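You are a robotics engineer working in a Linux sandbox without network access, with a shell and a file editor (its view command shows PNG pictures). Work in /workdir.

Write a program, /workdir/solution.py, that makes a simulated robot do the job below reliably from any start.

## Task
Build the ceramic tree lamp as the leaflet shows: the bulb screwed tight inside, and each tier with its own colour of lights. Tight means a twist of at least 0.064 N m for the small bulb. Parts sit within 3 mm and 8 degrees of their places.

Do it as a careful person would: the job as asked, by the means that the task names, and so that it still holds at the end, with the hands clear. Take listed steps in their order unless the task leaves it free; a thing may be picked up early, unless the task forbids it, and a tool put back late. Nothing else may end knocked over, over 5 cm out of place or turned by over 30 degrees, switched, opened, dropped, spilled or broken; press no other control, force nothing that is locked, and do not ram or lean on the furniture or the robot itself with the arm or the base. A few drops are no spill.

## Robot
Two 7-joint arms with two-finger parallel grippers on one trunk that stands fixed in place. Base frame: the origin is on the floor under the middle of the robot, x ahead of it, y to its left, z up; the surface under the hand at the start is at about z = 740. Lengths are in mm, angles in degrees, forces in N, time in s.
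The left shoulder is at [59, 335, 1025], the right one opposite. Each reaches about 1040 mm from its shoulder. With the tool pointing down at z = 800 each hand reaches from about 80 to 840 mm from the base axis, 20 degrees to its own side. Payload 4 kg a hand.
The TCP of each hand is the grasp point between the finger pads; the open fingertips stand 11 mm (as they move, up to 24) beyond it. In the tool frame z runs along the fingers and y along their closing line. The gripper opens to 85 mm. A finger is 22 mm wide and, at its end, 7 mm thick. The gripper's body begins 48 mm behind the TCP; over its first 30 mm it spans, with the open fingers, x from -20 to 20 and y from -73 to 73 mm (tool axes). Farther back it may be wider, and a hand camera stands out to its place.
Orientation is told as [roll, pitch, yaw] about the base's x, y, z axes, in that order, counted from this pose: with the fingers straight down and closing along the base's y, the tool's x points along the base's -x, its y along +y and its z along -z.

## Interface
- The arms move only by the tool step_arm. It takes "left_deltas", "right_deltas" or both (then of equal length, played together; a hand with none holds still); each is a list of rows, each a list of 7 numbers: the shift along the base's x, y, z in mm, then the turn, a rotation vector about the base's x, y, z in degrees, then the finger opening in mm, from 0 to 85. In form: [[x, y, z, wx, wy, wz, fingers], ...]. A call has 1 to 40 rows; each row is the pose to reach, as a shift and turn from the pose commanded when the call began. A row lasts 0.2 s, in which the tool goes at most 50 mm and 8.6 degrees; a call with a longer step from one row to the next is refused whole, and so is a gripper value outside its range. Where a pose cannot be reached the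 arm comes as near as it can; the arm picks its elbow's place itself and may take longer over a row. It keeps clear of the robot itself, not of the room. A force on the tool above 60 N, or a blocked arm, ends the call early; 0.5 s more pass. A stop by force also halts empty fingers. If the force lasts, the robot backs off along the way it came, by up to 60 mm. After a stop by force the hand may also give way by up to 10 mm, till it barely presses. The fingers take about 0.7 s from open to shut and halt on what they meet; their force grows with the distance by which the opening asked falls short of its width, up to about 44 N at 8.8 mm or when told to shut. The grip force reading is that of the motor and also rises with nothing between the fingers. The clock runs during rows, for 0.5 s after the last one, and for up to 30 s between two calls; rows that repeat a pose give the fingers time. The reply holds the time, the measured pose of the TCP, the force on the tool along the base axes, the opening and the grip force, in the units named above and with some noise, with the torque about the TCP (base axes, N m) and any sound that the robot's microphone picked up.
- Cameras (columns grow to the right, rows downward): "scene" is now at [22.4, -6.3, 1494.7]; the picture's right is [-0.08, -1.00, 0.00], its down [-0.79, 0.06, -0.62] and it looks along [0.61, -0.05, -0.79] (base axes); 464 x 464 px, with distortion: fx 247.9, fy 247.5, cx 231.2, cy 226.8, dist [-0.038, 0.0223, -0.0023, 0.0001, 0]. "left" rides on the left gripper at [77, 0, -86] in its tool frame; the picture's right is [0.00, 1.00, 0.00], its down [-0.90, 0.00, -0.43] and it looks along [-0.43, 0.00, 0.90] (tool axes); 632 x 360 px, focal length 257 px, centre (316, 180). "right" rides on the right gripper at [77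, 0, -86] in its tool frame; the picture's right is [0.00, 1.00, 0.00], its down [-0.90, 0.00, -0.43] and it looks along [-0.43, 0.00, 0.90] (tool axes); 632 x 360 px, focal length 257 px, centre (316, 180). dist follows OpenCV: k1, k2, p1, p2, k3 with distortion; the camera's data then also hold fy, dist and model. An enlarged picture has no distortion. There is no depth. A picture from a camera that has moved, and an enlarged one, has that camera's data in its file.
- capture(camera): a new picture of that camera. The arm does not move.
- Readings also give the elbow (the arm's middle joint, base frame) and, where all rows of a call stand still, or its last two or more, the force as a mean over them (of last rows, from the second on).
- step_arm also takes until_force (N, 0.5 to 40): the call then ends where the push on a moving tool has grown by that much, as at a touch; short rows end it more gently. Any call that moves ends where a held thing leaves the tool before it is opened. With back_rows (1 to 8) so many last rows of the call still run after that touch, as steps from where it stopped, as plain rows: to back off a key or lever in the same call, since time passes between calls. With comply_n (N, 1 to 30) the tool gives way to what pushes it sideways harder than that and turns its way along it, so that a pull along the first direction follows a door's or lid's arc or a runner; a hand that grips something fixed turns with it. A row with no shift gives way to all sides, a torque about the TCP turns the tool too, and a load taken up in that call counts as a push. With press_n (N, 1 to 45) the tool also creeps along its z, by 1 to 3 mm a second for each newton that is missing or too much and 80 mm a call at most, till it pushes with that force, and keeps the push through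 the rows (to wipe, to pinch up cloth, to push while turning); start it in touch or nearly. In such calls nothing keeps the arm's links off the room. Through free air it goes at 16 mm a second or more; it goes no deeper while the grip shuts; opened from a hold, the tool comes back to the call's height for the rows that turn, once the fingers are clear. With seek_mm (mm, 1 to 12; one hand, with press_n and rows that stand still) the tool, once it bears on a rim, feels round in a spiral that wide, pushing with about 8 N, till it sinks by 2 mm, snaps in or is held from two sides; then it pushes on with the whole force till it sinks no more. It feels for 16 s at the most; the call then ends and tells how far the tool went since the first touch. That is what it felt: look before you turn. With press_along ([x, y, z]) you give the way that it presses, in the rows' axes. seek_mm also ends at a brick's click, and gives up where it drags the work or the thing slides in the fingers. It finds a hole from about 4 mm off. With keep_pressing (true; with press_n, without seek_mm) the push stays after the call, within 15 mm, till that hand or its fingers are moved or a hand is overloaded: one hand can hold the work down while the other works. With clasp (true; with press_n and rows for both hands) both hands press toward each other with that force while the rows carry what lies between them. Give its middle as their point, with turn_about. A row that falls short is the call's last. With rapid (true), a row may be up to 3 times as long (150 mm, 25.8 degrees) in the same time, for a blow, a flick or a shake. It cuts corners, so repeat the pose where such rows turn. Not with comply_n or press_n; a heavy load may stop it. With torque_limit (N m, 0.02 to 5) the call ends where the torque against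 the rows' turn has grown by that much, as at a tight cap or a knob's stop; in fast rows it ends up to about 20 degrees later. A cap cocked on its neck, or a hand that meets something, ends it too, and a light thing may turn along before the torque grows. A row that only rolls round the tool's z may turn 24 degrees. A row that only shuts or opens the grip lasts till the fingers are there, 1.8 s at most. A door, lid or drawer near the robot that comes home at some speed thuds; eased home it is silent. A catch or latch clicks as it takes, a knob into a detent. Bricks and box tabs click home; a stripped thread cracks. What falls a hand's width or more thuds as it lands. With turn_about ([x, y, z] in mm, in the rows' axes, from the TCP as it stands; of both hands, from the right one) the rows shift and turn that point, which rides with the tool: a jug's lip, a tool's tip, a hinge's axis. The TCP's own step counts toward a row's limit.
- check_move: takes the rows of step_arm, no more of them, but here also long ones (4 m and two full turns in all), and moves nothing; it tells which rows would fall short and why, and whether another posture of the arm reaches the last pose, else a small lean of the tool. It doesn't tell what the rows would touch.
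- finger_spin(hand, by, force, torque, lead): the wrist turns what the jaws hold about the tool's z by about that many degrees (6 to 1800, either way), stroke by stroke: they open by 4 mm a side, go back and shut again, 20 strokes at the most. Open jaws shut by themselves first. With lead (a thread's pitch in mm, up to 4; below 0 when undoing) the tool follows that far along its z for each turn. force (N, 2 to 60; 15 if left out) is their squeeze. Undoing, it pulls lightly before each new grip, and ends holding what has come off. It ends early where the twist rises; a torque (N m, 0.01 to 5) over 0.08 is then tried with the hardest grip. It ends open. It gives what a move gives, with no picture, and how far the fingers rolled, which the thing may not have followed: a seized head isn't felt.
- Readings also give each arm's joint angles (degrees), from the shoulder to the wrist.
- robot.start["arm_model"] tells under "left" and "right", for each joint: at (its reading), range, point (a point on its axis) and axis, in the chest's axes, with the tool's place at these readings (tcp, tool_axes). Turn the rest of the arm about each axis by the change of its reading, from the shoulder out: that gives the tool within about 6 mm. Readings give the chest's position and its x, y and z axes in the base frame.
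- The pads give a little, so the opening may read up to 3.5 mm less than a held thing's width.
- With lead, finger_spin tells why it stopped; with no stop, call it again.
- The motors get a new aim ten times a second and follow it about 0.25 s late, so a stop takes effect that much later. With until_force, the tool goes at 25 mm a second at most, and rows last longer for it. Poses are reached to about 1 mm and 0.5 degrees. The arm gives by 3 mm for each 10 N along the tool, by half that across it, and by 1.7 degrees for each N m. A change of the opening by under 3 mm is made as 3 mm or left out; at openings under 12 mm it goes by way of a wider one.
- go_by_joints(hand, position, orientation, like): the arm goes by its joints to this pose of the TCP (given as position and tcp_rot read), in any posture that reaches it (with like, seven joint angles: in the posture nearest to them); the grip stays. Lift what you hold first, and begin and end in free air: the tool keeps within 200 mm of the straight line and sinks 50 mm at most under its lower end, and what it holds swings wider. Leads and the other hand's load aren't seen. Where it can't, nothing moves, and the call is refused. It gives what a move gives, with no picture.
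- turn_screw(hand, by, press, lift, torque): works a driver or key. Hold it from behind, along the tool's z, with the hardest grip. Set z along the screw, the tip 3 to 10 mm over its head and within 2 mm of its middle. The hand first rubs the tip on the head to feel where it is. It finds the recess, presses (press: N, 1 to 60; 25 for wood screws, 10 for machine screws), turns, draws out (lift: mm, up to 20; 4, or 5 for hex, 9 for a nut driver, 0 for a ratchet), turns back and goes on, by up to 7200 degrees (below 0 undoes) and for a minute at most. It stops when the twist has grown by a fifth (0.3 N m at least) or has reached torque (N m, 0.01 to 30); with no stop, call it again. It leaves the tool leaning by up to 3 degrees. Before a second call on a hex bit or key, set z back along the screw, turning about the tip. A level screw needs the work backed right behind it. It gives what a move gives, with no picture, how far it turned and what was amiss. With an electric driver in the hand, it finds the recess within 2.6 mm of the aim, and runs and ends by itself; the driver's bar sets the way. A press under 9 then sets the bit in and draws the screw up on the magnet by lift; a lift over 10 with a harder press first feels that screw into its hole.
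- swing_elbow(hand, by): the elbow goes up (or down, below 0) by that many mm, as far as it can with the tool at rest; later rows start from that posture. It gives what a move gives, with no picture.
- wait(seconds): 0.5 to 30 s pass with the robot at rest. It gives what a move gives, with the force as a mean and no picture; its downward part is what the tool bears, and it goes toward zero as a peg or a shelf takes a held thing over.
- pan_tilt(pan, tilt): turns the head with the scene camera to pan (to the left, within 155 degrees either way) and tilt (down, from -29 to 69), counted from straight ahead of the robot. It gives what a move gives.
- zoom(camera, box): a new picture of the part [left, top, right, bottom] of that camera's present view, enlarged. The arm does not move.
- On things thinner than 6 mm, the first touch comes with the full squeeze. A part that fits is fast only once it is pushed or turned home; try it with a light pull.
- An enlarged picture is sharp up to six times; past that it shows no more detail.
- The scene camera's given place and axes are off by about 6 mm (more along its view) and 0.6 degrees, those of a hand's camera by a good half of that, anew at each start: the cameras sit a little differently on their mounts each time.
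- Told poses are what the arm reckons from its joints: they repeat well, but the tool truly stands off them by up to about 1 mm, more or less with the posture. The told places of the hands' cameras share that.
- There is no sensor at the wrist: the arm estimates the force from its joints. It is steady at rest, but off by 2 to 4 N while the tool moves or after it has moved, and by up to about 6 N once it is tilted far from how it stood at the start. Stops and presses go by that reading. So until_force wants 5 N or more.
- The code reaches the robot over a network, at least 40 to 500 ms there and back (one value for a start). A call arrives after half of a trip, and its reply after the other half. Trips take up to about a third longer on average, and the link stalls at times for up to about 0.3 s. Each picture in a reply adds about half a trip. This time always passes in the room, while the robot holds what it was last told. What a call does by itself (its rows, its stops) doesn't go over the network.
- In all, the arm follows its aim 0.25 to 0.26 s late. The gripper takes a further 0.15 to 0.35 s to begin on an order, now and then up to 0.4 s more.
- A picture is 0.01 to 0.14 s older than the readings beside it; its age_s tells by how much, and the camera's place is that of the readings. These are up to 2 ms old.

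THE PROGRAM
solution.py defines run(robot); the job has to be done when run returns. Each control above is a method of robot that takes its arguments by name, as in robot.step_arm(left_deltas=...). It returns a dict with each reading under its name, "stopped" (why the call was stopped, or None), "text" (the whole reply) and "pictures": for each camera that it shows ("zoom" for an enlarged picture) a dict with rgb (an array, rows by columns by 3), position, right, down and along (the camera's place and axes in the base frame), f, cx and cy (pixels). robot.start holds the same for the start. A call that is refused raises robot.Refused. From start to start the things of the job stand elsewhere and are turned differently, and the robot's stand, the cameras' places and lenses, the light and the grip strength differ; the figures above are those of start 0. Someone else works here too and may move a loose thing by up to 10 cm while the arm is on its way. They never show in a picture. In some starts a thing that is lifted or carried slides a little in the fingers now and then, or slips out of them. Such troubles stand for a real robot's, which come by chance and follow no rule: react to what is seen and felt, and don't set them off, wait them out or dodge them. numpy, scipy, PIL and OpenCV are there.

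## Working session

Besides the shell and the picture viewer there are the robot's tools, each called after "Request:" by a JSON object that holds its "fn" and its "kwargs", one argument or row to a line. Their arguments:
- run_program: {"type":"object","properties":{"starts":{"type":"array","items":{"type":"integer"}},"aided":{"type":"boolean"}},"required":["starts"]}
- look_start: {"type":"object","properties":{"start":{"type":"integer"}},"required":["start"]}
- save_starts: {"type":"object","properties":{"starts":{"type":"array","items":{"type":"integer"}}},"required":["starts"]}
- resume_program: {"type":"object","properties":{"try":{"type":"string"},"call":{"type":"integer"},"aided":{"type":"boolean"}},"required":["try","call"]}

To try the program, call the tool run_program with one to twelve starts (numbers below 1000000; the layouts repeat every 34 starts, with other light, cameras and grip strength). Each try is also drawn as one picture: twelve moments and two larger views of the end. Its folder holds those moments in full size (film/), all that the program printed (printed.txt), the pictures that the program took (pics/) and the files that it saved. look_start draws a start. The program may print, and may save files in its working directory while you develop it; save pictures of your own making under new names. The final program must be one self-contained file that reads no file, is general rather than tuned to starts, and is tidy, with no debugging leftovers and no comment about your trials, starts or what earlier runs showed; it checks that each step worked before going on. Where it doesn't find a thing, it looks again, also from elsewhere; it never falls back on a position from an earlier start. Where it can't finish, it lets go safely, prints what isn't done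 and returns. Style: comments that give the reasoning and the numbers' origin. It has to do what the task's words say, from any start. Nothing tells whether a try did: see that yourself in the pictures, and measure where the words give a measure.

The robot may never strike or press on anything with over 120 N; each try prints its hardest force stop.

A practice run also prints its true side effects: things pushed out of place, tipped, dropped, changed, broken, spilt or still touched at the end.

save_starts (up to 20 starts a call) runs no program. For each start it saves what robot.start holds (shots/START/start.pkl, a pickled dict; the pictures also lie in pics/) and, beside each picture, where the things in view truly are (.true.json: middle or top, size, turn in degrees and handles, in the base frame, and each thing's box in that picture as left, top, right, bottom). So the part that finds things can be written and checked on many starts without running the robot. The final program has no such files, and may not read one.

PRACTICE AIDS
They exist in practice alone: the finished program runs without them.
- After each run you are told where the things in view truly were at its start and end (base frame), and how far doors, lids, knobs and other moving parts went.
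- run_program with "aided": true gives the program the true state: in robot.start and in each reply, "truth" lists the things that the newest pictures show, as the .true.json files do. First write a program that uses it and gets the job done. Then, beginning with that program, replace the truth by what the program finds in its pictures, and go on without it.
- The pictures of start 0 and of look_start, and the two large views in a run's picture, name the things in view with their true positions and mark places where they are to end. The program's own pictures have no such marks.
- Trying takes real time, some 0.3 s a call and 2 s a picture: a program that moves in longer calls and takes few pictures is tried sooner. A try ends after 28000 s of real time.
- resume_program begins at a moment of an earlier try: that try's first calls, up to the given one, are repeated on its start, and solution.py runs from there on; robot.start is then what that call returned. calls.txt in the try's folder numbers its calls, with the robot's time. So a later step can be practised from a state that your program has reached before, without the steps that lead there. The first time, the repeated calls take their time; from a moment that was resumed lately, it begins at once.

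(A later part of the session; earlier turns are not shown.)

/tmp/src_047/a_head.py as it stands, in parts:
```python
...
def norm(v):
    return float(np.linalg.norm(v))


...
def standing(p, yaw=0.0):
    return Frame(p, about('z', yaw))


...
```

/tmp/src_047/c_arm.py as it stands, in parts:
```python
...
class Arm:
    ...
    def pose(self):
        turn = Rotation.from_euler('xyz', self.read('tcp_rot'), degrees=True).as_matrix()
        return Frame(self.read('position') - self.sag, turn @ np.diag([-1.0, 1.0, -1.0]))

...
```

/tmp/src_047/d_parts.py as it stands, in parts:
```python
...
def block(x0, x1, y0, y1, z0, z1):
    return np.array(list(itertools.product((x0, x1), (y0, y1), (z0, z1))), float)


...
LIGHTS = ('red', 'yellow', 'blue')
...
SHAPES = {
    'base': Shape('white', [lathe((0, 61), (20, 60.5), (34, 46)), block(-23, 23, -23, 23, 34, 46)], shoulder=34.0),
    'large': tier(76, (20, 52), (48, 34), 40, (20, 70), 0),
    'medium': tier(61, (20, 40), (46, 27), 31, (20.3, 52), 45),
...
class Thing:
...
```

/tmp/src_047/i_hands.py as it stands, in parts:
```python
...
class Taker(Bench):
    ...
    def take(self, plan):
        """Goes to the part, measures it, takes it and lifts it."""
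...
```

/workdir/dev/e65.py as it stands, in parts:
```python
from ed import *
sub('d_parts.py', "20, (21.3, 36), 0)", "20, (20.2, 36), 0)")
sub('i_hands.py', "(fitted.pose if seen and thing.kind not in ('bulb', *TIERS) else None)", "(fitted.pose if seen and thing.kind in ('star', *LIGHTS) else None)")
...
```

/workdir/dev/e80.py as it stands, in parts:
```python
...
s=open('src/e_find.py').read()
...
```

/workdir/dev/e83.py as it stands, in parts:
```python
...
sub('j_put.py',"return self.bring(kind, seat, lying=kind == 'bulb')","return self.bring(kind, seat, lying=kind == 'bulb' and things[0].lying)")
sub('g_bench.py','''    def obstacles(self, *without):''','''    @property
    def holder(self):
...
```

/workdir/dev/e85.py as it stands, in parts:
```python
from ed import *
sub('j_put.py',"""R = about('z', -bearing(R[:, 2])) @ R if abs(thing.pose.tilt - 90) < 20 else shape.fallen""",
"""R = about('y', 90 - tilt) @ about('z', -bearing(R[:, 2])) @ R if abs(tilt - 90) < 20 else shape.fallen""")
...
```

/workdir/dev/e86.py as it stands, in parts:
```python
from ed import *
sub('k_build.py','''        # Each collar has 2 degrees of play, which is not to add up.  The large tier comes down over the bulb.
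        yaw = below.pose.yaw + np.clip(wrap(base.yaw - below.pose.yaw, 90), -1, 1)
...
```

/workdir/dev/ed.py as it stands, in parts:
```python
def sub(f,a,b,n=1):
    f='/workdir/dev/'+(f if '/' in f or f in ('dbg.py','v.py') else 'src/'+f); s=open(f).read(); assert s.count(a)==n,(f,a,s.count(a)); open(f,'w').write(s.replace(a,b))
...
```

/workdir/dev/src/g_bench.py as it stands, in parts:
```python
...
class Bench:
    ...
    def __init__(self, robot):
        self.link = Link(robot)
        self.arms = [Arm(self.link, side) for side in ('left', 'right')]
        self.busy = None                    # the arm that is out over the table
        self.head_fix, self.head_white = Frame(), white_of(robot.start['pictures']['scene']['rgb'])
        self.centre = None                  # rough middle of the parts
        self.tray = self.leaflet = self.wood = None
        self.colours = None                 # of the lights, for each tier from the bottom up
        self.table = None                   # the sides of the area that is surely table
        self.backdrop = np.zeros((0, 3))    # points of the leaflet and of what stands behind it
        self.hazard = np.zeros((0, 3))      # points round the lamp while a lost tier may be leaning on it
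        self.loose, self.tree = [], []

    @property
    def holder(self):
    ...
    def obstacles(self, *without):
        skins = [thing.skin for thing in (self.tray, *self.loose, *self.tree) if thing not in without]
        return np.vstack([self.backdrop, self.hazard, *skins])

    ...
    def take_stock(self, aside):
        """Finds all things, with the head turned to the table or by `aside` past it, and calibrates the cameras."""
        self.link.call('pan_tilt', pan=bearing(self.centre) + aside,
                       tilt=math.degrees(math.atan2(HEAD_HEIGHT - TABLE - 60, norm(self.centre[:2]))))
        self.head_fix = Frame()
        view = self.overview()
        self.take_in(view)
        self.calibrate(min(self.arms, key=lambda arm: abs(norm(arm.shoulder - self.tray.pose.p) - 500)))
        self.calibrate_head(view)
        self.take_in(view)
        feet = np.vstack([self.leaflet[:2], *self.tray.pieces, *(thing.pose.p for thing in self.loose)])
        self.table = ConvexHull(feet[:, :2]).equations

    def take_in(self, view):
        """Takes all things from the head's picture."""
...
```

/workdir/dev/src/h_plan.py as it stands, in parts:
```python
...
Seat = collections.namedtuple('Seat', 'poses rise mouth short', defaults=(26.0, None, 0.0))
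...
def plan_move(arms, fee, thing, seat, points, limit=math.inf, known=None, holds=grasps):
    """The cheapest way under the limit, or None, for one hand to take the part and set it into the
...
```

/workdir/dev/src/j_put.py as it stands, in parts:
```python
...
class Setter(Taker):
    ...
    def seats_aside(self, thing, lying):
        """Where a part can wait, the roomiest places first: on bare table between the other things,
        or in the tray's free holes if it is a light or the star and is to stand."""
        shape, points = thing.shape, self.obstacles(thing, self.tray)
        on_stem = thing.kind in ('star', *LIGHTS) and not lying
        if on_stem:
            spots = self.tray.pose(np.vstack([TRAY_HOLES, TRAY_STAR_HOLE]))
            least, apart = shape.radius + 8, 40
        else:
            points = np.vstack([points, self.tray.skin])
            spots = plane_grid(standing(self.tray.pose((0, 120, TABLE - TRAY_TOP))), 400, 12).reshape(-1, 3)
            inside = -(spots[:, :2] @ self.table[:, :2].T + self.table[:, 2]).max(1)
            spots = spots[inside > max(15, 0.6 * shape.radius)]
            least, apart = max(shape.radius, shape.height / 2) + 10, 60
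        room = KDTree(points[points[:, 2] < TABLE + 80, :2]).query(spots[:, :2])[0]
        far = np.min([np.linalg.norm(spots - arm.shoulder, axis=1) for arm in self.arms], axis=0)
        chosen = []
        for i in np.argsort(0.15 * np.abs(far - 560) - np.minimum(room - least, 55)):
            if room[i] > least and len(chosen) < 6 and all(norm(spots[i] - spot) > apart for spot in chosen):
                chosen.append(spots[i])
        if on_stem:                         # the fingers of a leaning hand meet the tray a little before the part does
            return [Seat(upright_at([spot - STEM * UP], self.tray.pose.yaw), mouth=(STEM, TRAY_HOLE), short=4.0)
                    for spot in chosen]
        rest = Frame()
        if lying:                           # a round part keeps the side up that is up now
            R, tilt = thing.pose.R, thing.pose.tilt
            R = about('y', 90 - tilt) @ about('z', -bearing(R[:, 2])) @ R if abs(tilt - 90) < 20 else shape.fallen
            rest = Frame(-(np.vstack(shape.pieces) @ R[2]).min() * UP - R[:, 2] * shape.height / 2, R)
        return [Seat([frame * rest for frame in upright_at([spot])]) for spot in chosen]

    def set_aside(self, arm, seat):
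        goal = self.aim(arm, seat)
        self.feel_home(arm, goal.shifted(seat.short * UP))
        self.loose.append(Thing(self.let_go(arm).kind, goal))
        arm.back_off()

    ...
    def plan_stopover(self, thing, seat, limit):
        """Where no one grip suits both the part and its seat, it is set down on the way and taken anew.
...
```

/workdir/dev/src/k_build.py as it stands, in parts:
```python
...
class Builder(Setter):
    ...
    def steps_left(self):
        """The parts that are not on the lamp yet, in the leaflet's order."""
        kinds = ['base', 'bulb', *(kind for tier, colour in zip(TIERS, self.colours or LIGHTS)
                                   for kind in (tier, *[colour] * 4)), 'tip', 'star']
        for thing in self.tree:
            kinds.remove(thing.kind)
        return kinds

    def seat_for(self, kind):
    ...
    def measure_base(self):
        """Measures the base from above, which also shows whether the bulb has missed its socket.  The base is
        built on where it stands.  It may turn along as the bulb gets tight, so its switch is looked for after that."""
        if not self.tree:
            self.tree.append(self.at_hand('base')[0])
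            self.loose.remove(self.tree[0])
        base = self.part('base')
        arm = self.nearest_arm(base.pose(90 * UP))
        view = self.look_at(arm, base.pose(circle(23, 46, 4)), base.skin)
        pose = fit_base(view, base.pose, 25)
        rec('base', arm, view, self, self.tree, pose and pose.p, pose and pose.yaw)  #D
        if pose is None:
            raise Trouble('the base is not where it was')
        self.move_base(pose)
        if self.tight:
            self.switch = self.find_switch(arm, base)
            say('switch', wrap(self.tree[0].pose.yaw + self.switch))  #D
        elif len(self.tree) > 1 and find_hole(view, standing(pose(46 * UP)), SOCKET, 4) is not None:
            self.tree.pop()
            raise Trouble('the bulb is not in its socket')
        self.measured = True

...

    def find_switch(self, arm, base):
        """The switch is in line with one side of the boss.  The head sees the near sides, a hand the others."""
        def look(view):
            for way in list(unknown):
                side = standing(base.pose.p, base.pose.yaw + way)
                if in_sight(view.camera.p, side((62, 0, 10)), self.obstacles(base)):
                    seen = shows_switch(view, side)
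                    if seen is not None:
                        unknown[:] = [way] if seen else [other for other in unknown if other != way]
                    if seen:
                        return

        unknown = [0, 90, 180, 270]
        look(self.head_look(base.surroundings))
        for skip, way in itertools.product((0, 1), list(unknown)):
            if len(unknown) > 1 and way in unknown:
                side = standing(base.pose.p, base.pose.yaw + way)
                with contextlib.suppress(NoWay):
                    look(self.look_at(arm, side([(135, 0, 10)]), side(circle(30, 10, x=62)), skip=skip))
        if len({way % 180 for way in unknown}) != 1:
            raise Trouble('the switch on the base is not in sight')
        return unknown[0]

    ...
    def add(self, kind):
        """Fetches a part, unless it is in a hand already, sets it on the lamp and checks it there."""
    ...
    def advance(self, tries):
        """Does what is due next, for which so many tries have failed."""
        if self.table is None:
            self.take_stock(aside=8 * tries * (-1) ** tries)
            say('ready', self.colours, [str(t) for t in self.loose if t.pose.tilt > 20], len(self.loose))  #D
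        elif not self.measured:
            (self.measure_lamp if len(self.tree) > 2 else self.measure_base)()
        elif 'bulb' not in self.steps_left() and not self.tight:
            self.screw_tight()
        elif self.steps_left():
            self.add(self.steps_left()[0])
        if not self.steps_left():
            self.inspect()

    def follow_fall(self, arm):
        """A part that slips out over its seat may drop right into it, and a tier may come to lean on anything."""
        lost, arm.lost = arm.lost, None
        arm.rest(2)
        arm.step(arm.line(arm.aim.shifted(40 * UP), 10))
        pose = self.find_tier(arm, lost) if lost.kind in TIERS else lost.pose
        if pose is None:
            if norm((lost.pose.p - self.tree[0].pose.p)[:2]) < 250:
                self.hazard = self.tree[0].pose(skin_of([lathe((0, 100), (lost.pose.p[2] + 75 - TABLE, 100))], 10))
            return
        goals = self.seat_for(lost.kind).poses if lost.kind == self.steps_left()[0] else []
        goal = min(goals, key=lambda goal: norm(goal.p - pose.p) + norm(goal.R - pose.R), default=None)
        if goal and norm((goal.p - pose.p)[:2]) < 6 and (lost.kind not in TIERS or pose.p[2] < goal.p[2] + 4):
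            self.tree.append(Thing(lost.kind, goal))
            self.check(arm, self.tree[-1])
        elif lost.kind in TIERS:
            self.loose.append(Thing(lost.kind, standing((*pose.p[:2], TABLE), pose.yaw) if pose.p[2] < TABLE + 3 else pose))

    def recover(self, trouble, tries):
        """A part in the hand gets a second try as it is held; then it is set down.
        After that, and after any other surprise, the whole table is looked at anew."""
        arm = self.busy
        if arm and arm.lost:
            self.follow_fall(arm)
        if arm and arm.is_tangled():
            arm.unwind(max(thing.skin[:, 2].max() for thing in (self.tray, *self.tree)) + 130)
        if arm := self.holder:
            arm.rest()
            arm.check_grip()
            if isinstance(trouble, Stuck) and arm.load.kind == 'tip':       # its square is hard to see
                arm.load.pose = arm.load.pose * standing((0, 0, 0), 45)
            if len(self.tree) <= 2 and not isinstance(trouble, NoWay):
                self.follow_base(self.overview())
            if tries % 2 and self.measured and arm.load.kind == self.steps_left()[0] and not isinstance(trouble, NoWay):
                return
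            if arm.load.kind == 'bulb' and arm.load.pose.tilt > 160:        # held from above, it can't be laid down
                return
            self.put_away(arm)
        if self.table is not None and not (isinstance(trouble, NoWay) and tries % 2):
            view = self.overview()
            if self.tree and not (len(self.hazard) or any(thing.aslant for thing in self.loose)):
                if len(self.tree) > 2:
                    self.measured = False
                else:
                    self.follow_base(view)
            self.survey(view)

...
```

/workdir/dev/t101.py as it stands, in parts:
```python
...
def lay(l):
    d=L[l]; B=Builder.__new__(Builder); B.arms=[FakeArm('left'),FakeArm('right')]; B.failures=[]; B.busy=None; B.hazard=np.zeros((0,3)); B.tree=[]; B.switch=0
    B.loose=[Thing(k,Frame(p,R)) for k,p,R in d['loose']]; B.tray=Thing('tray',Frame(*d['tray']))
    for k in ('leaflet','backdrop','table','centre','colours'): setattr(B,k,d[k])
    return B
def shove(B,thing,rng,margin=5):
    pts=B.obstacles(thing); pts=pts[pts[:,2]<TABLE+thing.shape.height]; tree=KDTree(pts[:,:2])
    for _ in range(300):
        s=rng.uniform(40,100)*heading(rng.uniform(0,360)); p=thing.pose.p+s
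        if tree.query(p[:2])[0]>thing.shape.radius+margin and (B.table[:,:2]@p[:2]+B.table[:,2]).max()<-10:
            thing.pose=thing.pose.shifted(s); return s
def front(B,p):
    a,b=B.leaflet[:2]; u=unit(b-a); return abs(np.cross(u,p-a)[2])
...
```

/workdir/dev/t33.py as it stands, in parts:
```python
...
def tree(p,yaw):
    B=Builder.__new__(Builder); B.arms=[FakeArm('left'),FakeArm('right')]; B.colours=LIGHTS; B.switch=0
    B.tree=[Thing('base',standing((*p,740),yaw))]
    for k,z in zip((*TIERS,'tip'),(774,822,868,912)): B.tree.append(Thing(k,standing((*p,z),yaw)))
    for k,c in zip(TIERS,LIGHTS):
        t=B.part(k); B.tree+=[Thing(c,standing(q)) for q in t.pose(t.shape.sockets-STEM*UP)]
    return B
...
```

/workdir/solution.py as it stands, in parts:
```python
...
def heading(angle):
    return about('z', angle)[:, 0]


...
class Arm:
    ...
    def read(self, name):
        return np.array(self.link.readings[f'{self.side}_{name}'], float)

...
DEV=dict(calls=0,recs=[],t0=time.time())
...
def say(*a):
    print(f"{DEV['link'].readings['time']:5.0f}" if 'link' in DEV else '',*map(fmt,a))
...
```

```bash
cd /workdir/dev; cat > t103.py <<'EOF'
from t101 import *
def upto(B,kind,n):
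    b=[t for t in B.loose if t.kind=='base'][0]; B.loose.remove(b); B.tree.append(b)
    while B.steps_left()[0]!=kind or B.steps_left().count(kind)>n:
        k=B.steps_left()[0]; s=B.seat_for(k); ts=[t for t in B.loose if t.kind==k]; B.loose.remove(ts[rng.integers(len(ts))]); B.tree.append(Thing(k,s.poses[rng.integers(len(s.poses))]))
if __name__=='__main__':
  k=int(sys.argv[1]); t00=time.time(); n=0; bad=[]
  for rep in range(30):
    for l in range(k,34,2):
        if time.time()-t00>500: break
        rng=np.random.default_rng(100*rep+l); B=lay(l); kind=LIGHTS[rng.integers(3)]; upto(B,kind,1)
        t=[t for t in B.loose if t.kind==kind][0]
        if t.pose.p[2]>743: continue
        if shove(B,t,rng) is None: continue
        n+=1; seat=B.seat_for(kind); t0=time.time()
        p=plan_move(B.arms,B.fee,t,seat,B.obstacles(t)) or B.plan_stopover(t,seat,math.inf)
        if not p:
            near=min((norm((o.pose.p-t.pose.p)[:2])-o.shape.radius,o.kind) for o in B.loose if o is not t)
            print(rep,l,kind,'NONE',t.pose.p.round()[:2],'axis',round(norm((t.pose.p-B.tree[0].pose.p)[:2])),'leaf',round(front(B,t.pose.p)),'near',round(near[0]),near[1],flush=True)
  print('n',n)
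EOF
(timeout 570 python3 t103.py 0 > /tmp/a0.txt 2>&1 &  timeout 570 python3 t103.py 1 > /tmp/a1.txt 2>&1; wait); cat /tmp/a0.txt /tmp/a1.txt | cut -c1-220
```

```text
13 28 blue NONE [ 766. -146.] axis 116 leaf 27 near 286 tip
15 24 yellow NONE [ 739. -166.] axis 90 leaf 88 near 248 tip
15 32 red NONE [545. -51.] axis 193 leaf 365 near 15 yellow
16 24 red NONE [430. -91.] axis 228 leaf 362 near 14 blue
n 315
5 17 yellow NONE [ 727. -114.] axis 92 leaf 100 near 248 tip
16 25 yellow NONE [469.  30.] axis 203 leaf 378 near 16 blue
n 318
```

```bash
cd /workdir/dev; cat > e87.py <<'EOF'
from ed import *
sub('d_parts.py',"""block(-23, 23, -23, 23, 34, 46)], shoulder=34.0),""","""block(-23, 23, -23, 23, 34, 46)],
                  shoulder=34.0, width=46.0, grip=43, depths=(7, 5, 3), sides=4),""")
sub('g_bench.py',"""        self.loose, self.tree = [], []

""","""        self.site = None                    # the base as it stood when it was first seen
        self.loose, self.tree = [], []

""")
sub('g_bench.py',"""        self.table = ConvexHull(feet[:, :2]).equations
""","""        self.table = ConvexHull(feet[:, :2]).equations
        self.site = next((Thing('base', thing.pose) for thing in self.loose if thing.kind == 'base'), None)
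""")
sub('j_put.py',"""            points = np.vstack([points, self.tray.skin])
""","""            points = np.vstack([points, *(other.skin for other in (self.tray, self.site) if other)])
""")
sub('k_build.py',"""    def find_switch(self, arm, base):
""","""    def return_base(self):
        \"\"\"Takes the bare base back if someone has moved it: where it stood first, the other things
        leave room for the tree, which is wider, and for a hand beside that.  Tells whether it did.\"\"\"
        base, place = self.tree[0], self.site.pose.p
        points, seat = self.obstacles(base), Seat([standing(place, base.pose.yaw)])
        if norm(base.pose.p - place) < 20 or cdist([place[:2]], points[:, :2]).min() < base.shape.radius + 6:
            return False
        plan = plan_move(self.arms, self.fee, base, seat, points)
        if plan:
            self.loose.append(self.tree.pop())
            self.measured = False
            self.take(plan)
            self.set_aside(plan.arm, seat)
        return plan is not None

    def find_switch(self, arm, base):
""")
sub('k_build.py',"""        elif self.steps_left():
            self.add(self.steps_left()[0])
""","""        elif self.steps_left():
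            may_return = self.site and len(self.tree) == 1 and not self.holder and tries < 5
            if not (may_return and self.return_base()):
                self.add(self.steps_left()[0])
""")
sub('k_build.py',"if lost.kind == self.steps_left()[0] else []","if self.tree and lost.kind == self.steps_left()[0] else []")
sub('k_build.py',"            if len(self.tree) <= 2 and not isinstance(trouble, NoWay):","            if 0 < len(self.tree) <= 2 and not isinstance(trouble, NoWay):")
sub('k_build.py',"""socket.  The base is
        built on where it stands.  It may turn along as the bulb gets tight, so its switch is looked for after that.\"\"\"""","""socket.
        It may turn along as the bulb gets tight, so its switch is looked for after that.\"\"\"""")
EOF
python3 e87.py; cat res.sh; cat fake1.py | head -40; sed -n 165,232p src/e_find.py
```

```text
#!/bin/bash
# res.sh RUN CALL [extra.py] : dev build that resumes from a checkpoint
cd /workdir; echo "RESUME='$(base64 -w0 runs/$1/cp/$2.pkl)'; RESUME_CALL=$2" > dev/_res.py; dev/build.sh dev/_res.py $3
# DEV: wrong beliefs, to exercise the recovery
_once=set()
def once(k):
    return k not in _once and not _once.add(k)
def _rng(s): return np.random.default_rng(int(abs(sum(s.link.robot.start['pictures']['scene']['position']))*100)+len(_once))
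_fetch=Builder.fetch
_seat=Builder.seat_for
def fetch2(s,kind,seat):
    arm=_fetch(s,kind,seat)
    if kind in ('bulb','large') and once(kind):
        r=_rng(s); d=r.uniform(20,60)*heading(r.uniform(0,360)); say('FAKE move',kind,d)
        s.move_base(s.tree[0].pose.shifted(d)); seat.poses[:]=[p.shifted(d) for p in seat.poses]
    return arm
Builder.fetch=fetch2
_add=Builder.add
def add2(s,kind):
    if kind in LIGHTS and s.steps_left().count(kind)==3 and once(kind):
        seat=s.seat_for(kind); say('FAKE light'); t=next(t for t in s.loose if t.kind==kind)
        s.loose.remove(t); s.hazard=t.skin; s.tree.append(Thing(kind,seat.poses[0])); return
    _add(s,kind)
Builder.add=add2
_st=Builder.screw_tight
def st2(s):
    if _rng(s).random()<0.6 and once('unscrew'):
        bulb=s.part('bulb'); place=bulb.pose((29+fingertips(bulb.shape.width))*UP); arm=s.nearest_arm(place)
        if arm.white is None: s.calibrate(arm)
        arm.grip=42; grasp=tool_pose(place,arm.outward(place)); s.travel(arm,grasp.shifted(STANDOFF*UP)); arm.step(arm.line(grasp,4),until_force=10); arm.fingers(0.0)
        say('FAKE unscrew'); s.unscrew(arm); raise Stuck('fake')
    _once.add('unscrew'); _st(s)
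Builder.screw_tight=st2
_sl = Builder.steps_left
Builder.steps_left = lambda s: [] if _sl(s)[:1] == ['tip'] or (_sl(s)[:1] == ['small'] and s.measured) else _sl(s)
Builder.inspect = lambda s: None
    pose, holes = fit_by_holes(views, Thing(kind, pose), np.eye(3), np.array([3.0, 3, 3, 4, 4, 4]))
    return pose if holes >= 2 else None


def fit_base(view, near, within):
    """The base by its dark socket or, with the bulb in that, by its rim."""
    top = find_hole(view, standing(near.p + 46 * UP), SOCKET, within)
    if top is not None:
        return turn_of_base(view, standing(top - 46 * UP, near.yaw))
    rim = fit_ring(view, standing(near.p + 20 * UP), 60.5, dark_inside=False)
    return None if rim is None else turn_of_base(view, standing(rim - 20 * UP, near.yaw))


def turn_of_base(view, near):
    """The base's pose with its turn set right, but for quarter turns, by the faint edges of its square boss."""
    top = near.p + 46 * UP
    along, out = np.meshgrid(np.linspace(-17, 17, 35), np.arange(18, 28, 0.4))
    side = np.stack([out, along, 0 * out], -1)

    def edges(yaw):
        levels = [view.sample(view.pale, standing(top, yaw + 90 * k)(side)) for k in range(4)]
        return sum(np.abs(np.median(level[2:] - level[:-2], axis=1)).max() for level in levels)

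    yaws = np.arange(-45, 45)
    scores = np.array([edges(near.yaw + yaw) for yaw in yaws])
    peak = np.maximum(scores - (scores.max() + np.median(scores)) / 2, 0)
    return standing(near.p, near.yaw + np.angle(peak @ np.exp(4j * np.radians(yaws)), deg=True) / 4)


def fit_tip(view, near, within):
    """The tip by the hole in its white cap.  Eight lobes give its turn but for 45 degrees; the square
    recess underneath lies as the square in that hole does, which has green slivers along its sides."""
    top = find_hole(view, standing(near.p + 42 * UP), CAP_HOLE, within)
    if top is None:
        return None
    ways = circle(1, count=96)

    def wave(image, middle, radii, count):
        ring = view.sample(image, middle + ways * radii[:, None, None]).mean(0)
        return np.angle(ring @ (ways[:, :2] @ (1, 1j)) ** count, deg=True) / count

    r, g, _ = view.channels
    lobes = wave((view.mask('green') == 1).astype(np.float32), top - 39 * UP, np.linspace(22, 28, 13), 8)
    square = wave((g - r) / (g + r + 30), top - 0.5 * UP, np.linspace(2.8, 3.8, 6), 4)
    return standing(top - 42 * UP, near.yaw + wrap(square + wrap(lobes - square, 45) - near.yaw, 90))


def fit_exactly(view, thing, within):
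    """A part's pose by its holes or else by its edges, or None.  A light's colour is guide enough.
    Shade may hide half of the bulb from its mask, so that is looked for widely and either way round."""
    def slide(pose, along, across, turn):
        axes = about('z', bearing(pose.R[:, 2]) if thing.lying else pose.yaw)
        ranges = [(-along, along), (-across, across), *[(0, 0)] * 3, (-turn, turn)]
        return fit_by_edges(view, Thing(thing.kind, pose), axes, ranges)

    if thing.kind in ('bulb', 'star'):
        pose = thing.pose
        if thing.kind == 'bulb':
            ends = (nudged(thing, np.eye(3), np.array([0, 0, 0, 0, 0, turn])) for turn in (0, 180))
            pose = max((slide(end, 15, 4.5, 8) for end in ends), key=lambda fit: fit[1])[0]
        pose, fit = slide(pose, 6, 2.4, 4)
        return pose if fit > 0.47 else None
    if thing.kind in LIGHTS:
        return None
    if thing.kind in TIERS:
        return fit_tier(view, thing.kind, thing.pose, within)
    return (fit_base if thing.kind == 'base' else fit_tip)(view, thing.pose, within)
```

```bash
cd /workdir; cat > dev/fake2.py <<'EOF'
# DEV: has the base carried to a random cramped spot, and (mostly) back
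_rb=Builder.return_base; ST=dict(n=0)
def rb(s):
    if ST['n']==0:
        ST['n']=1; ST['site']=s.site; rng=np.random.default_rng(int(abs(sum(s.link.robot.start['pictures']['scene']['position']))*100))
        base=s.tree[0]; pts=s.obstacles(base); T=KDTree(pts[:,:2]); ST['back']=rng.random()<0.7
        for _ in range(2000):
            p=base.pose.p+rng.uniform(55,100)*heading(rng.uniform(0,360))
            if T.query(p[:2])[0]>70: s.site=Thing('base',standing(p)); say('FAKE site',p,T.query(p[:2])[0],ST['back']); break
    elif ST['n']==1 and norm(s.tree[0].pose.p-s.site.pose.p)<20:
        ST['n']=2
        if ST['back']: s.site=ST['site']
    r=_rb(s); say('return_base',r); return r
Builder.return_base=rb
_sl = Builder.steps_left
Builder.steps_left = lambda s: [] if _sl(s)[:1] == ['bulb'] and ST['n']==2 and s.measured and norm(s.tree[0].pose.p-s.site.pose.p)<20 else _sl(s)
Builder.inspect = lambda s: None
_add=Builder.add
def add2(s,k):
    if not s.steps_left(): return
    ST['n']=2; s.site=s.tree[0]; say('NO RETURN')
Builder.add=add2
EOF
sed -i 's/                self.add(self.steps_left()\[0\])/                self.add(self.steps_left()[0])/' dev/src/k_build.py; dev/build.sh dev/fake2.py; python3 - <<'EOF'
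s=open('/workdir/solution.py').read()
s=s.replace("                self.add(self.steps_left()[0])","                self.add((self.steps_left()+[0])[0])")
open('/workdir/solution.py','w').write(s)
EOF
```

```text
(no output)
```

Request:
{"fn": "run_program", "kwargs": {
  "starts": [374,375,380,384,385,388,389,392]
}}

```text
start 374: the program ran to its end; ended at 148 s after 87 calls; force stops 0; side effects: none; picture: runs/059_start374/film.png
truly, at the start (base frame, mm): lamp base middle [698.0, -122.0, 763.0], turned -134.0 degrees; large tree tier middle [857.0, 6.0, 770.0], turned 5.0 degrees; red twist light middle [422.0, -84.0, 758.0], turned 122.0 degrees; red twist light middle [637.0, -239.0, 758.0], turned -33.0 degrees; red twist light middle [756.0, 132.0, 758.0], turned -130.0 degrees; red twist light middle [805.0, 167.0, 758.0], turned 35.0 degrees; medium tree tier middle [573.0, -322.0, 769.0], turned 138.0 degrees; yellow twist light middle [783.0, -202.0, 758.0], turned -106.0 degrees; yellow twist light middle [704.0, -246.0, 758.0], turned -66.0 degrees; yellow twist light middle [366.0, -132.0, 758.0], turned 110.0 degrees; yellow twist light middle [513.0, -232.0, 758.0], turned 171.0 degrees; small tree tier middle [385.0, -220.0, 768.0], turned 39.0 degrees; blue twist light middle [588.0, 15.0, 765.0], turned -135.0 degrees; blue twist light middle [450.0, -327.0, 758.0], turned -145.0 degrees; blue twist light middle [611.0, -174.0, 758.0], turned -149.0 degrees; blue twist light middle [568.0, -184.0, 758.0], turned -42.0 degrees
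truly, at the end (base frame, mm): lamp base middle [696.0, -124.0, 763.0], turned -133.0 degrees; large tree tier middle [836.0, 27.0, 770.0], turned 5.0 degrees; red twist light middle [422.0, -84.0, 758.0], turned 122.0 degrees; red twist light middle [637.0, -239.0, 758.0], turned -33.0 degrees; red twist light middle [756.0, 132.0, 758.0], turned -130.0 degrees; red twist light middle [805.0, 167.0, 758.0], turned 35.0 degrees; medium tree tier middle [573.0, -322.0, 769.0], turned 138.0 degrees; yellow twist light middle [783.0, -202.0, 758.0], turned -106.0 degrees; yellow twist light middle [704.0, -246.0, 758.0], turned -66.0 degrees; yellow twist light middle [366.0, -132.0, 758.0], turned 110.0 degrees; yellow twist light middle [513.0, -232.0, 758.0], turned 171.0 degrees; small tree tier middle [385.0, -220.0, 768.0], turned 39.0 degrees; blue twist light middle [588.0, 15.0, 765.0], turned -135.0 degrees; blue twist light middle [611.0, -174.0, 758.0], turned -149.0 degrees; blue twist light middle [568.0, -184.0, 758.0], turned -42.0 degrees; tree tip middle [737.0, 208.0, 761.0], turned -159.0 degrees

start 375: the program ran to its end; ended at 137 s after 87 calls; force stops 0; side effects: none; picture: runs/059_start375/film.png
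truly, at the start (base frame, mm): lamp base middle [721.0, -227.0, 763.0], turned -39.0 degrees; large tree tier middle [865.0, -80.0, 770.0], turned 42.0 degrees; red twist light middle [694.0, 72.0, 758.0], turned -16.0 degrees; red twist light middle [508.0, -63.0, 758.0], turned 168.0 degrees; red twist light middle [455.0, -136.0, 758.0], turned -176.0 degrees; red twist light middle [627.0, -176.0, 758.0], turned -147.0 degrees; medium tree tier middle [556.0, -350.0, 769.0], turned 148.0 degrees; yellow twist light middle [546.0, -18.0, 758.0], turned 104.0 degrees; yellow twist light middle [392.0, -179.0, 758.0], turned -74.0 degrees; yellow twist light middle [585.0, -8.0, 758.0], turned -23.0 degrees; yellow twist light middle [616.0, -258.0, 758.0], turned 114.0 degrees; small tree tier middle [358.0, -308.0, 768.0], turned -134.0 degrees; blue twist light middle [689.0, 124.0, 758.0], turned 21.0 degrees; blue twist light middle [331.0, -238.0, 758.0], turned 65.0 degrees; blue twist light middle [754.0, 106.0, 758.0], turned -158.0 degrees; blue twist light middle [494.0, -430.0, 758.0], turned 144.0 degrees
truly, at the end (base frame, mm): lamp base middle [719.0, -228.0, 763.0], turned -39.0 degrees; large tree tier middle [865.0, -80.0, 770.0], turned 42.0 degrees; red twist light middle [694.0, 72.0, 758.0], turned -16.0 degrees; red twist light middle [508.0, -63.0, 758.0], turned 168.0 degrees; red twist light middle [455.0, -136.0, 758.0], turned -176.0 degrees; red twist light middle [627.0, -176.0, 758.0], turned -147.0 degrees; medium tree tier middle [556.0, -350.0, 769.0], turned 148.0 degrees; yellow twist light middle [546.0, -18.0, 758.0], turned 104.0 degrees; yellow twist light middle [392.0, -179.0, 758.0], turned -74.0 degrees; yellow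 twist light middle [585.0, -8.0, 758.0], turned -23.0 degrees; yellow twist light middle [616.0, -258.0, 758.0], turned 114.0 degrees; small tree tier middle [358.0, -308.0, 768.0], turned -134.0 degrees; blue twist light middle [689.0, 124.0, 758.0], turned 21.0 degrees; blue twist light middle [331.0, -238.0, 758.0], turned 65.0 degrees; blue twist light middle [754.0, 106.0, 758.0], turned -158.0 degrees; tree tip middle [763.0, 33.0, 761.0], turned -145.0 degrees

start 380: the program ran to its end; ended at 173 s after 110 calls; force stops 0; side effects: none; picture: runs/059_start380/film.png
truly, at the start (base frame, mm): lamp base middle [654.0, -81.0, 763.0], turned -135.0 degrees; large tree tier middle [818.0, 53.0, 770.0], turned -130.0 degrees; red twist light middle [669.0, 217.0, 758.0], turned 34.0 degrees; red twist light middle [305.0, -181.0, 758.0], turned -99.0 degrees; red twist light middle [379.0, -118.0, 758.0], turned 32.0 degrees; red twist light middle [416.0, -162.0, 758.0], turned -91.0 degrees; medium tree tier middle [563.0, -225.0, 769.0], turned -134.0 degrees; yellow twist light middle [387.0, -43.0, 758.0], turned 91.0 degrees; yellow twist light middle [537.0, 103.0, 758.0], turned 122.0 degrees; yellow twist light middle [601.0, 164.0, 758.0], turned 158.0 degrees; yellow twist light middle [644.0, 81.0, 765.0], turned -135.0 degrees; small tree tier middle [403.0, -265.0, 768.0], turned -110.0 degrees; blue twist light middle [723.0, 150.0, 758.0], turned 55.0 degrees; blue twist light middle [471.0, -162.0, 758.0], turned -158.0 degrees; blue twist light middle [695.0, 192.0, 758.0], turned -28.0 degrees; blue twist light middle [775.0, -126.0, 758.0], turned 81.0 degrees
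truly, at the end (base frame, mm): lamp base middle [652.0, -83.0, 763.0], turned -136.0 degrees; large tree tier middle [818.0, 53.0, 770.0], turned -130.0 degrees; red twist light middle [669.0, 217.0, 758.0], turned 34.0 degrees; red twist light middle [379.0, -118.0, 758.0], turned 32.0 degrees; red twist light middle [416.0, -162.0, 758.0], turned -91.0 degrees; medium tree tier middle [563.0, -225.0, 769.0], turned -134.0 degrees; yellow twist light middle [387.0, -43.0, 758.0], turned 91.0 degrees; yellow twist light middle [537.0, 103.0, 758.0], turned 122.0 degrees; yellow twist light middle [601.0, 164.0, 758.0], turned 158.0 degrees; yellow twist light middle [644.0, 81.0, 765.0], turned -135.0 degrees; small tree tier middle [403.0, -265.0, 768.0], turned -110.0 degrees; blue twist light middle [723.0, 150.0, 758.0], turned 55.0 degrees; blue twist light middle [471.0, -162.0, 758.0], turned -158.0 degrees; blue twist light middle [695.0, 192.0, 758.0], turned -28.0 degrees; blue twist light middle [775.0, -126.0, 758.0], turned 81.0 degrees; tree tip middle [719.0, 255.0, 761.0], turned 90.0 degrees

start 384: the program ran to its end; ended at 275 s after 139 calls; force stops 0; side effects: none; picture: runs/059_start384/film.png
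truly, at the start (base frame, mm): lamp base middle [577.0, -80.0, 763.0], turned -136.0 degrees; large tree tier middle [747.0, 25.0, 770.0], turned 66.0 degrees; red twist light middle [401.0, 22.0, 758.0], turned -114.0 degrees; red twist light middle [452.0, 20.0, 765.0], turned -135.0 degrees; red twist light middle [441.0, 87.0, 758.0], turned 90.0 degrees; medium tree tier middle [477.0, -272.0, 769.0], turned 131.0 degrees; yellow twist light middle [540.0, 187.0, 758.0], turned -159.0 degrees; yellow twist light middle [447.0, -152.0, 758.0], turned -37.0 degrees; yellow twist light middle [494.0, -121.0, 758.0], turned -140.0 degrees; small tree tier middle [317.0, -190.0, 768.0], turned -138.0 degrees; blue twist light middle [690.0, -120.0, 758.0], turned 128.0 degrees; blue twist light middle [428.0, -176.0, 758.0], turned -148.0 degrees; blue twist light middle [681.0, 223.0, 758.0], turned 75.0 degrees; tree tip middle [641.0, 184.0, 761.0], turned 133.0 degrees; star middle [368.0, -95.0, 774.0], turned -135.0 degrees; small bulb middle [618.0, 246.0, 751.0], turned -132.0 degrees
truly, at the end (base frame, mm): lamp base middle [576.0, -80.0, 763.0], turned -137.0 degrees; large tree tier middle [747.0, 25.0, 770.0], turned 66.0 degrees; red twist light middle [401.0, 22.0, 758.0], turned -114.0 degrees; red twist light middle [370.0, -9.0, 758.0], turned 19.0 degrees; red twist light middle [452.0, 20.0, 765.0], turned -135.0 degrees; red twist light middle [441.0, 87.0, 758.0], turned 90.0 degrees; medium tree tier middle [477.0, -272.0, 769.0], turned 131.0 degrees; yellow twist light middle [540.0, 187.0, 758.0], turned -159.0 degrees; yellow twist light middle [447.0, -152.0, 758.0], turned -37.0 degrees; yellow twist light middle [494.0, -121.0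, 758.0], turned -140.0 degrees; small tree tier middle [317.0, -190.0, 768.0], turned -138.0 degrees; blue twist light middle [690.0, -120.0, 758.0], turned 128.0 degrees; blue twist light middle [428.0, -176.0, 758.0], turned -148.0 degrees; blue twist light middle [681.0, 223.0, 758.0], turned 75.0 degrees; tree tip middle [641.0, 184.0, 761.0], turned 133.0 degrees; star middle [368.0, -95.0, 774.0], turned -135.0 degrees

start 385: the program ran to its end; ended at 135 s after 86 calls; force stops 0; side effects: none; picture: runs/059_start385/film.png
truly, at the start (base frame, mm): lamp base middle [468.0, 267.0, 763.0], turned -92.0 degrees; large tree tier middle [523.0, 443.0, 770.0], turned -86.0 degrees; red twist light middle [466.0, 554.0, 758.0], turned 128.0 degrees; red twist light middle [597.0, 262.0, 758.0], turned 147.0 degrees; red twist light middle [258.0, 43.0, 758.0], turned -44.0 degrees; medium tree tier middle [497.0, 102.0, 769.0], turned -6.0 degrees; yellow twist light middle [398.0, 374.0, 758.0], turned -103.0 degrees; yellow twist light middle [247.0, 88.0, 758.0], turned 113.0 degrees; yellow twist light middle [255.0, 200.0, 758.0], turned 90.0 degrees; small tree tier middle [351.0, -4.0, 768.0], turned -84.0 degrees; blue twist light middle [290.0, -85.0, 758.0], turned 28.0 degrees; blue twist light middle [584.0, 213.0, 758.0], turned -156.0 degrees; blue twist light middle [439.0, -11.0, 758.0], turned -90.0 degrees; tree tip middle [373.0, 565.0, 761.0], turned 11.0 degrees; star middle [327.0, 93.0, 774.0], turned -90.0 degrees; small bulb middle [353.0, 486.0, 751.0], turned 164.0 degrees
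truly, at the end (base frame, mm): lamp base middle [466.0, 267.0, 763.0], turned -92.0 degrees; large tree tier middle [523.0, 443.0, 770.0], turned -86.0 degrees; red twist light middle [466.0, 554.0, 758.0], turned 128.0 degrees; red twist light middle [597.0, 262.0, 758.0], turned 147.0 degrees; red twist light middle [258.0, 43.0, 758.0], turned -44.0 degrees; medium tree tier middle [497.0, 102.0, 769.0], turned -6.0 degrees; yellow twist light middle [398.0, 374.0, 758.0], turned -103.0 degrees; yellow twist light middle [247.0, 88.0, 758.0], turned 113.0 degrees; yellow twist light middle [255.0, 200.0, 758.0], turned 90.0 degrees; small tree tier middle [351.0, -4.0, 768.0], turned -84.0 degrees; blue twist light middle [290.0, -85.0, 758.0], turned 28.0 degrees; blue twist light middle [584.0, 213.0, 758.0], turned -156.0 degrees; tree tip middle [373.0, 565.0, 761.0], turned 11.0 degrees; star middle [327.0, 93.0, 774.0], turned -90.0 degrees; small bulb middle [353.0, 486.0, 751.0], turned 164.0 degrees; drilled block middle [327.0, 255.0, 749.0], turned -90.0 degrees

start 388: the program ran to its end; ended at 175 s after 114 calls; force stops 0; side effects: none; picture: runs/059_start388/film.png
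truly, at the start (base frame, mm): lamp base middle [667.0, -80.0, 763.0], turned -133.0 degrees; large tree tier middle [812.0, 34.0, 770.0], turned -132.0 degrees; red twist light middle [421.0, -3.0, 758.0], turned 26.0 degrees; red twist light middle [672.0, 216.0, 758.0], turned -176.0 degrees; red twist light middle [464.0, 37.0, 758.0], turned -62.0 degrees; red twist light middle [643.0, -222.0, 758.0], turned 60.0 degrees; medium tree tier middle [548.0, -180.0, 769.0], turned -129.0 degrees; yellow twist light middle [862.0, 141.0, 758.0], turned -65.0 degrees; yellow twist light middle [372.0, -128.0, 758.0], turned 39.0 degrees; yellow twist light middle [521.0, 88.0, 758.0], turned 26.0 degrees; yellow twist light middle [559.0, 127.0, 758.0], turned -91.0 degrees; small tree tier middle [403.0, -270.0, 768.0], turned 14.0 degrees; blue twist light middle [374.0, -66.0, 758.0], turned -119.0 degrees; blue twist light middle [348.0, -166.0, 758.0], turned 158.0 degrees; blue twist light middle [595.0, -302.0, 758.0], turned 33.0 degrees; blue twist light middle [492.0, -71.0, 765.0], turned -135.0 degrees
truly, at the end (base frame, mm): lamp base middle [676.0, -26.0, 763.0], turned -134.0 degrees; large tree tier middle [812.0, 34.0, 770.0], turned -132.0 degrees; red twist light middle [421.0, -3.0, 758.0], turned 26.0 degrees; red twist light middle [672.0, 216.0, 758.0], turned -176.0 degrees; red twist light middle [464.0, 37.0, 758.0], turned -62.0 degrees; red twist light middle [643.0, -222.0, 758.0], turned 60.0 degrees; medium tree tier middle [548.0, -180.0, 769.0], turned -129.0 degrees; yellow twist light middle [862.0, 141.0, 758.0], turned -65.0 degrees; yellow twist light middle [372.0, -128.0, 758.0], turned 39.0 degrees; yellow twist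 light middle [521.0, 88.0, 758.0], turned 26.0 degrees; yellow twist light middle [559.0, 127.0, 758.0], turned -91.0 degrees; small tree tier middle [403.0, -270.0, 768.0], turned 14.0 degrees; blue twist light middle [374.0, -66.0, 758.0], turned -119.0 degrees; blue twist light middle [348.0, -166.0, 758.0], turned 158.0 degrees; blue twist light middle [595.0, -302.0, 758.0], turned 33.0 degrees; blue twist light middle [492.0, -71.0, 765.0], turned -135.0 degrees

start 389: the program ran to its end; ended at 221 s after 111 calls; force stops 0; side effects: none; picture: runs/059_start389/film.png
truly, at the start (base frame, mm): lamp base middle [707.0, -76.0, 763.0], turned 40.0 degrees; large tree tier middle [856.0, 44.0, 770.0], turned -139.0 degrees; red twist light middle [817.0, 160.0, 758.0], turned 141.0 degrees; red twist light middle [583.0, 151.0, 758.0], turned -93.0 degrees; red twist light middle [629.0, -143.0, 758.0], turned -24.0 degrees; medium tree tier middle [562.0, -241.0, 769.0], turned -39.0 degrees; yellow twist light middle [740.0, 288.0, 758.0], turned -169.0 degrees; yellow twist light middle [433.0, 9.0, 758.0], turned 124.0 degrees; yellow twist light middle [594.0, -43.0, 758.0], turned 50.0 degrees; yellow twist light middle [528.0, 80.0, 758.0], turned 65.0 degrees; small tree tier middle [425.0, -158.0, 768.0], turned -116.0 degrees; blue twist light middle [698.0, 245.0, 758.0], turned -177.0 degrees; blue twist light middle [739.0, 81.0, 758.0], turned 122.0 degrees; blue twist light middle [484.0, 71.0, 758.0], turned 18.0 degrees; blue twist light middle [532.0, -140.0, 758.0], turned -41.0 degrees; tree tip middle [779.0, 203.0, 761.0], turned -133.0 degrees
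truly, at the end (base frame, mm): lamp base middle [704.0, -78.0, 763.0], turned 41.0 degrees; large tree tier middle [856.0, 44.0, 770.0], turned -139.0 degrees; red twist light middle [817.0, 160.0, 758.0], turned 141.0 degrees; red twist light middle [583.0, 151.0, 758.0], turned -93.0 degrees; red twist light middle [629.0, -143.0, 758.0], turned -24.0 degrees; medium tree tier middle [562.0, -241.0, 769.0], turned -39.0 degrees; yellow twist light middle [740.0, 288.0, 758.0], turned -169.0 degrees; yellow twist light middle [433.0, 9.0, 758.0], turned 124.0 degrees; yellow twist light middle [594.0, -43.0, 758.0], turned 50.0 degrees; yellow twist light middle [528.0, 80.0, 758.0], turned 65.0 degrees; small tree tier middle [425.0, -158.0, 768.0], turned -116.0 degrees; blue twist light middle [698.0, 245.0, 758.0], turned -177.0 degrees; blue twist light middle [739.0, 81.0, 758.0], turned 122.0 degrees; blue twist light middle [484.0, 71.0, 758.0], turned 18.0 degrees; blue twist light middle [532.0, -140.0, 758.0], turned -41.0 degrees; tree tip middle [779.0, 203.0, 761.0], turned -133.0 degrees

start 392: the program ran to its end; ended at 109 s after 67 calls; force stops 0; side effects: none; picture: runs/059_start392/film.png
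truly, at the start (base frame, mm): lamp base middle [623.0, -217.0, 763.0], turned 134.0 degrees; large tree tier middle [794.0, -77.0, 770.0], turned -124.0 degrees; red twist light middle [645.0, 71.0, 758.0], turned 167.0 degrees; red twist light middle [551.0, -148.0, 758.0], turned -41.0 degrees; red twist light middle [334.0, -202.0, 758.0], turned 152.0 degrees; red twist light middle [739.0, 103.0, 758.0], turned 6.0 degrees; medium tree tier middle [503.0, -384.0, 769.0], turned 27.0 degrees; yellow twist light middle [697.0, -281.0, 758.0], turned 45.0 degrees; yellow twist light middle [374.0, -281.0, 758.0], turned -155.0 degrees; yellow twist light middle [462.0, -263.0, 758.0], turned 77.0 degrees; yellow twist light middle [693.0, 156.0, 758.0], turned -17.0 degrees; small tree tier middle [321.0, -330.0, 768.0], turned -133.0 degrees; blue twist light middle [552.0, 35.0, 758.0], turned 167.0 degrees; blue twist light middle [536.0, -266.0, 758.0], turned -159.0 degrees; blue twist light middle [446.0, -66.0, 758.0], turned -14.0 degrees; blue twist light middle [492.0, -5.0, 758.0], turned -5.0 degrees
truly, at the end (base frame, mm): lamp base middle [686.0, -184.0, 763.0], turned 134.0 degrees; large tree tier middle [794.0, -77.0, 770.0], turned -124.0 degrees; red twist light middle [645.0, 71.0, 758.0], turned 167.0 degrees; red twist light middle [551.0, -148.0, 758.0], turned -41.0 degrees; red twist light middle [334.0, -202.0, 758.0], turned 152.0 degrees; red twist light middle [739.0, 103.0, 758.0], turned 6.0 degrees; medium tree tier middle [503.0, -384.0, 769.0], turned 27.0 degrees; yellow twist light middle [697.0, -281.0, 758.0], turned 45.0 degrees; yellow twist light middle [374.0, -281.0, 758.0], turned -155.0 degrees; yellow twist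 light middle [462.0, -263.0, 758.0], turned 77.0 degrees; yellow twist light middle [693.0, 156.0, 758.0], turned -17.0 degrees; small tree tier middle [321.0, -330.0, 768.0], turned -133.0 degrees; blue twist light middle [552.0, 35.0, 758.0], turned 167.0 degrees; blue twist light middle [536.0, -266.0, 758.0], turned -159.0 degrees; blue twist light middle [446.0, -66.0, 758.0], turned -14.0 degrees; blue twist light middle [492.0, -5.0, 758.0], turned -5.0 degrees
```

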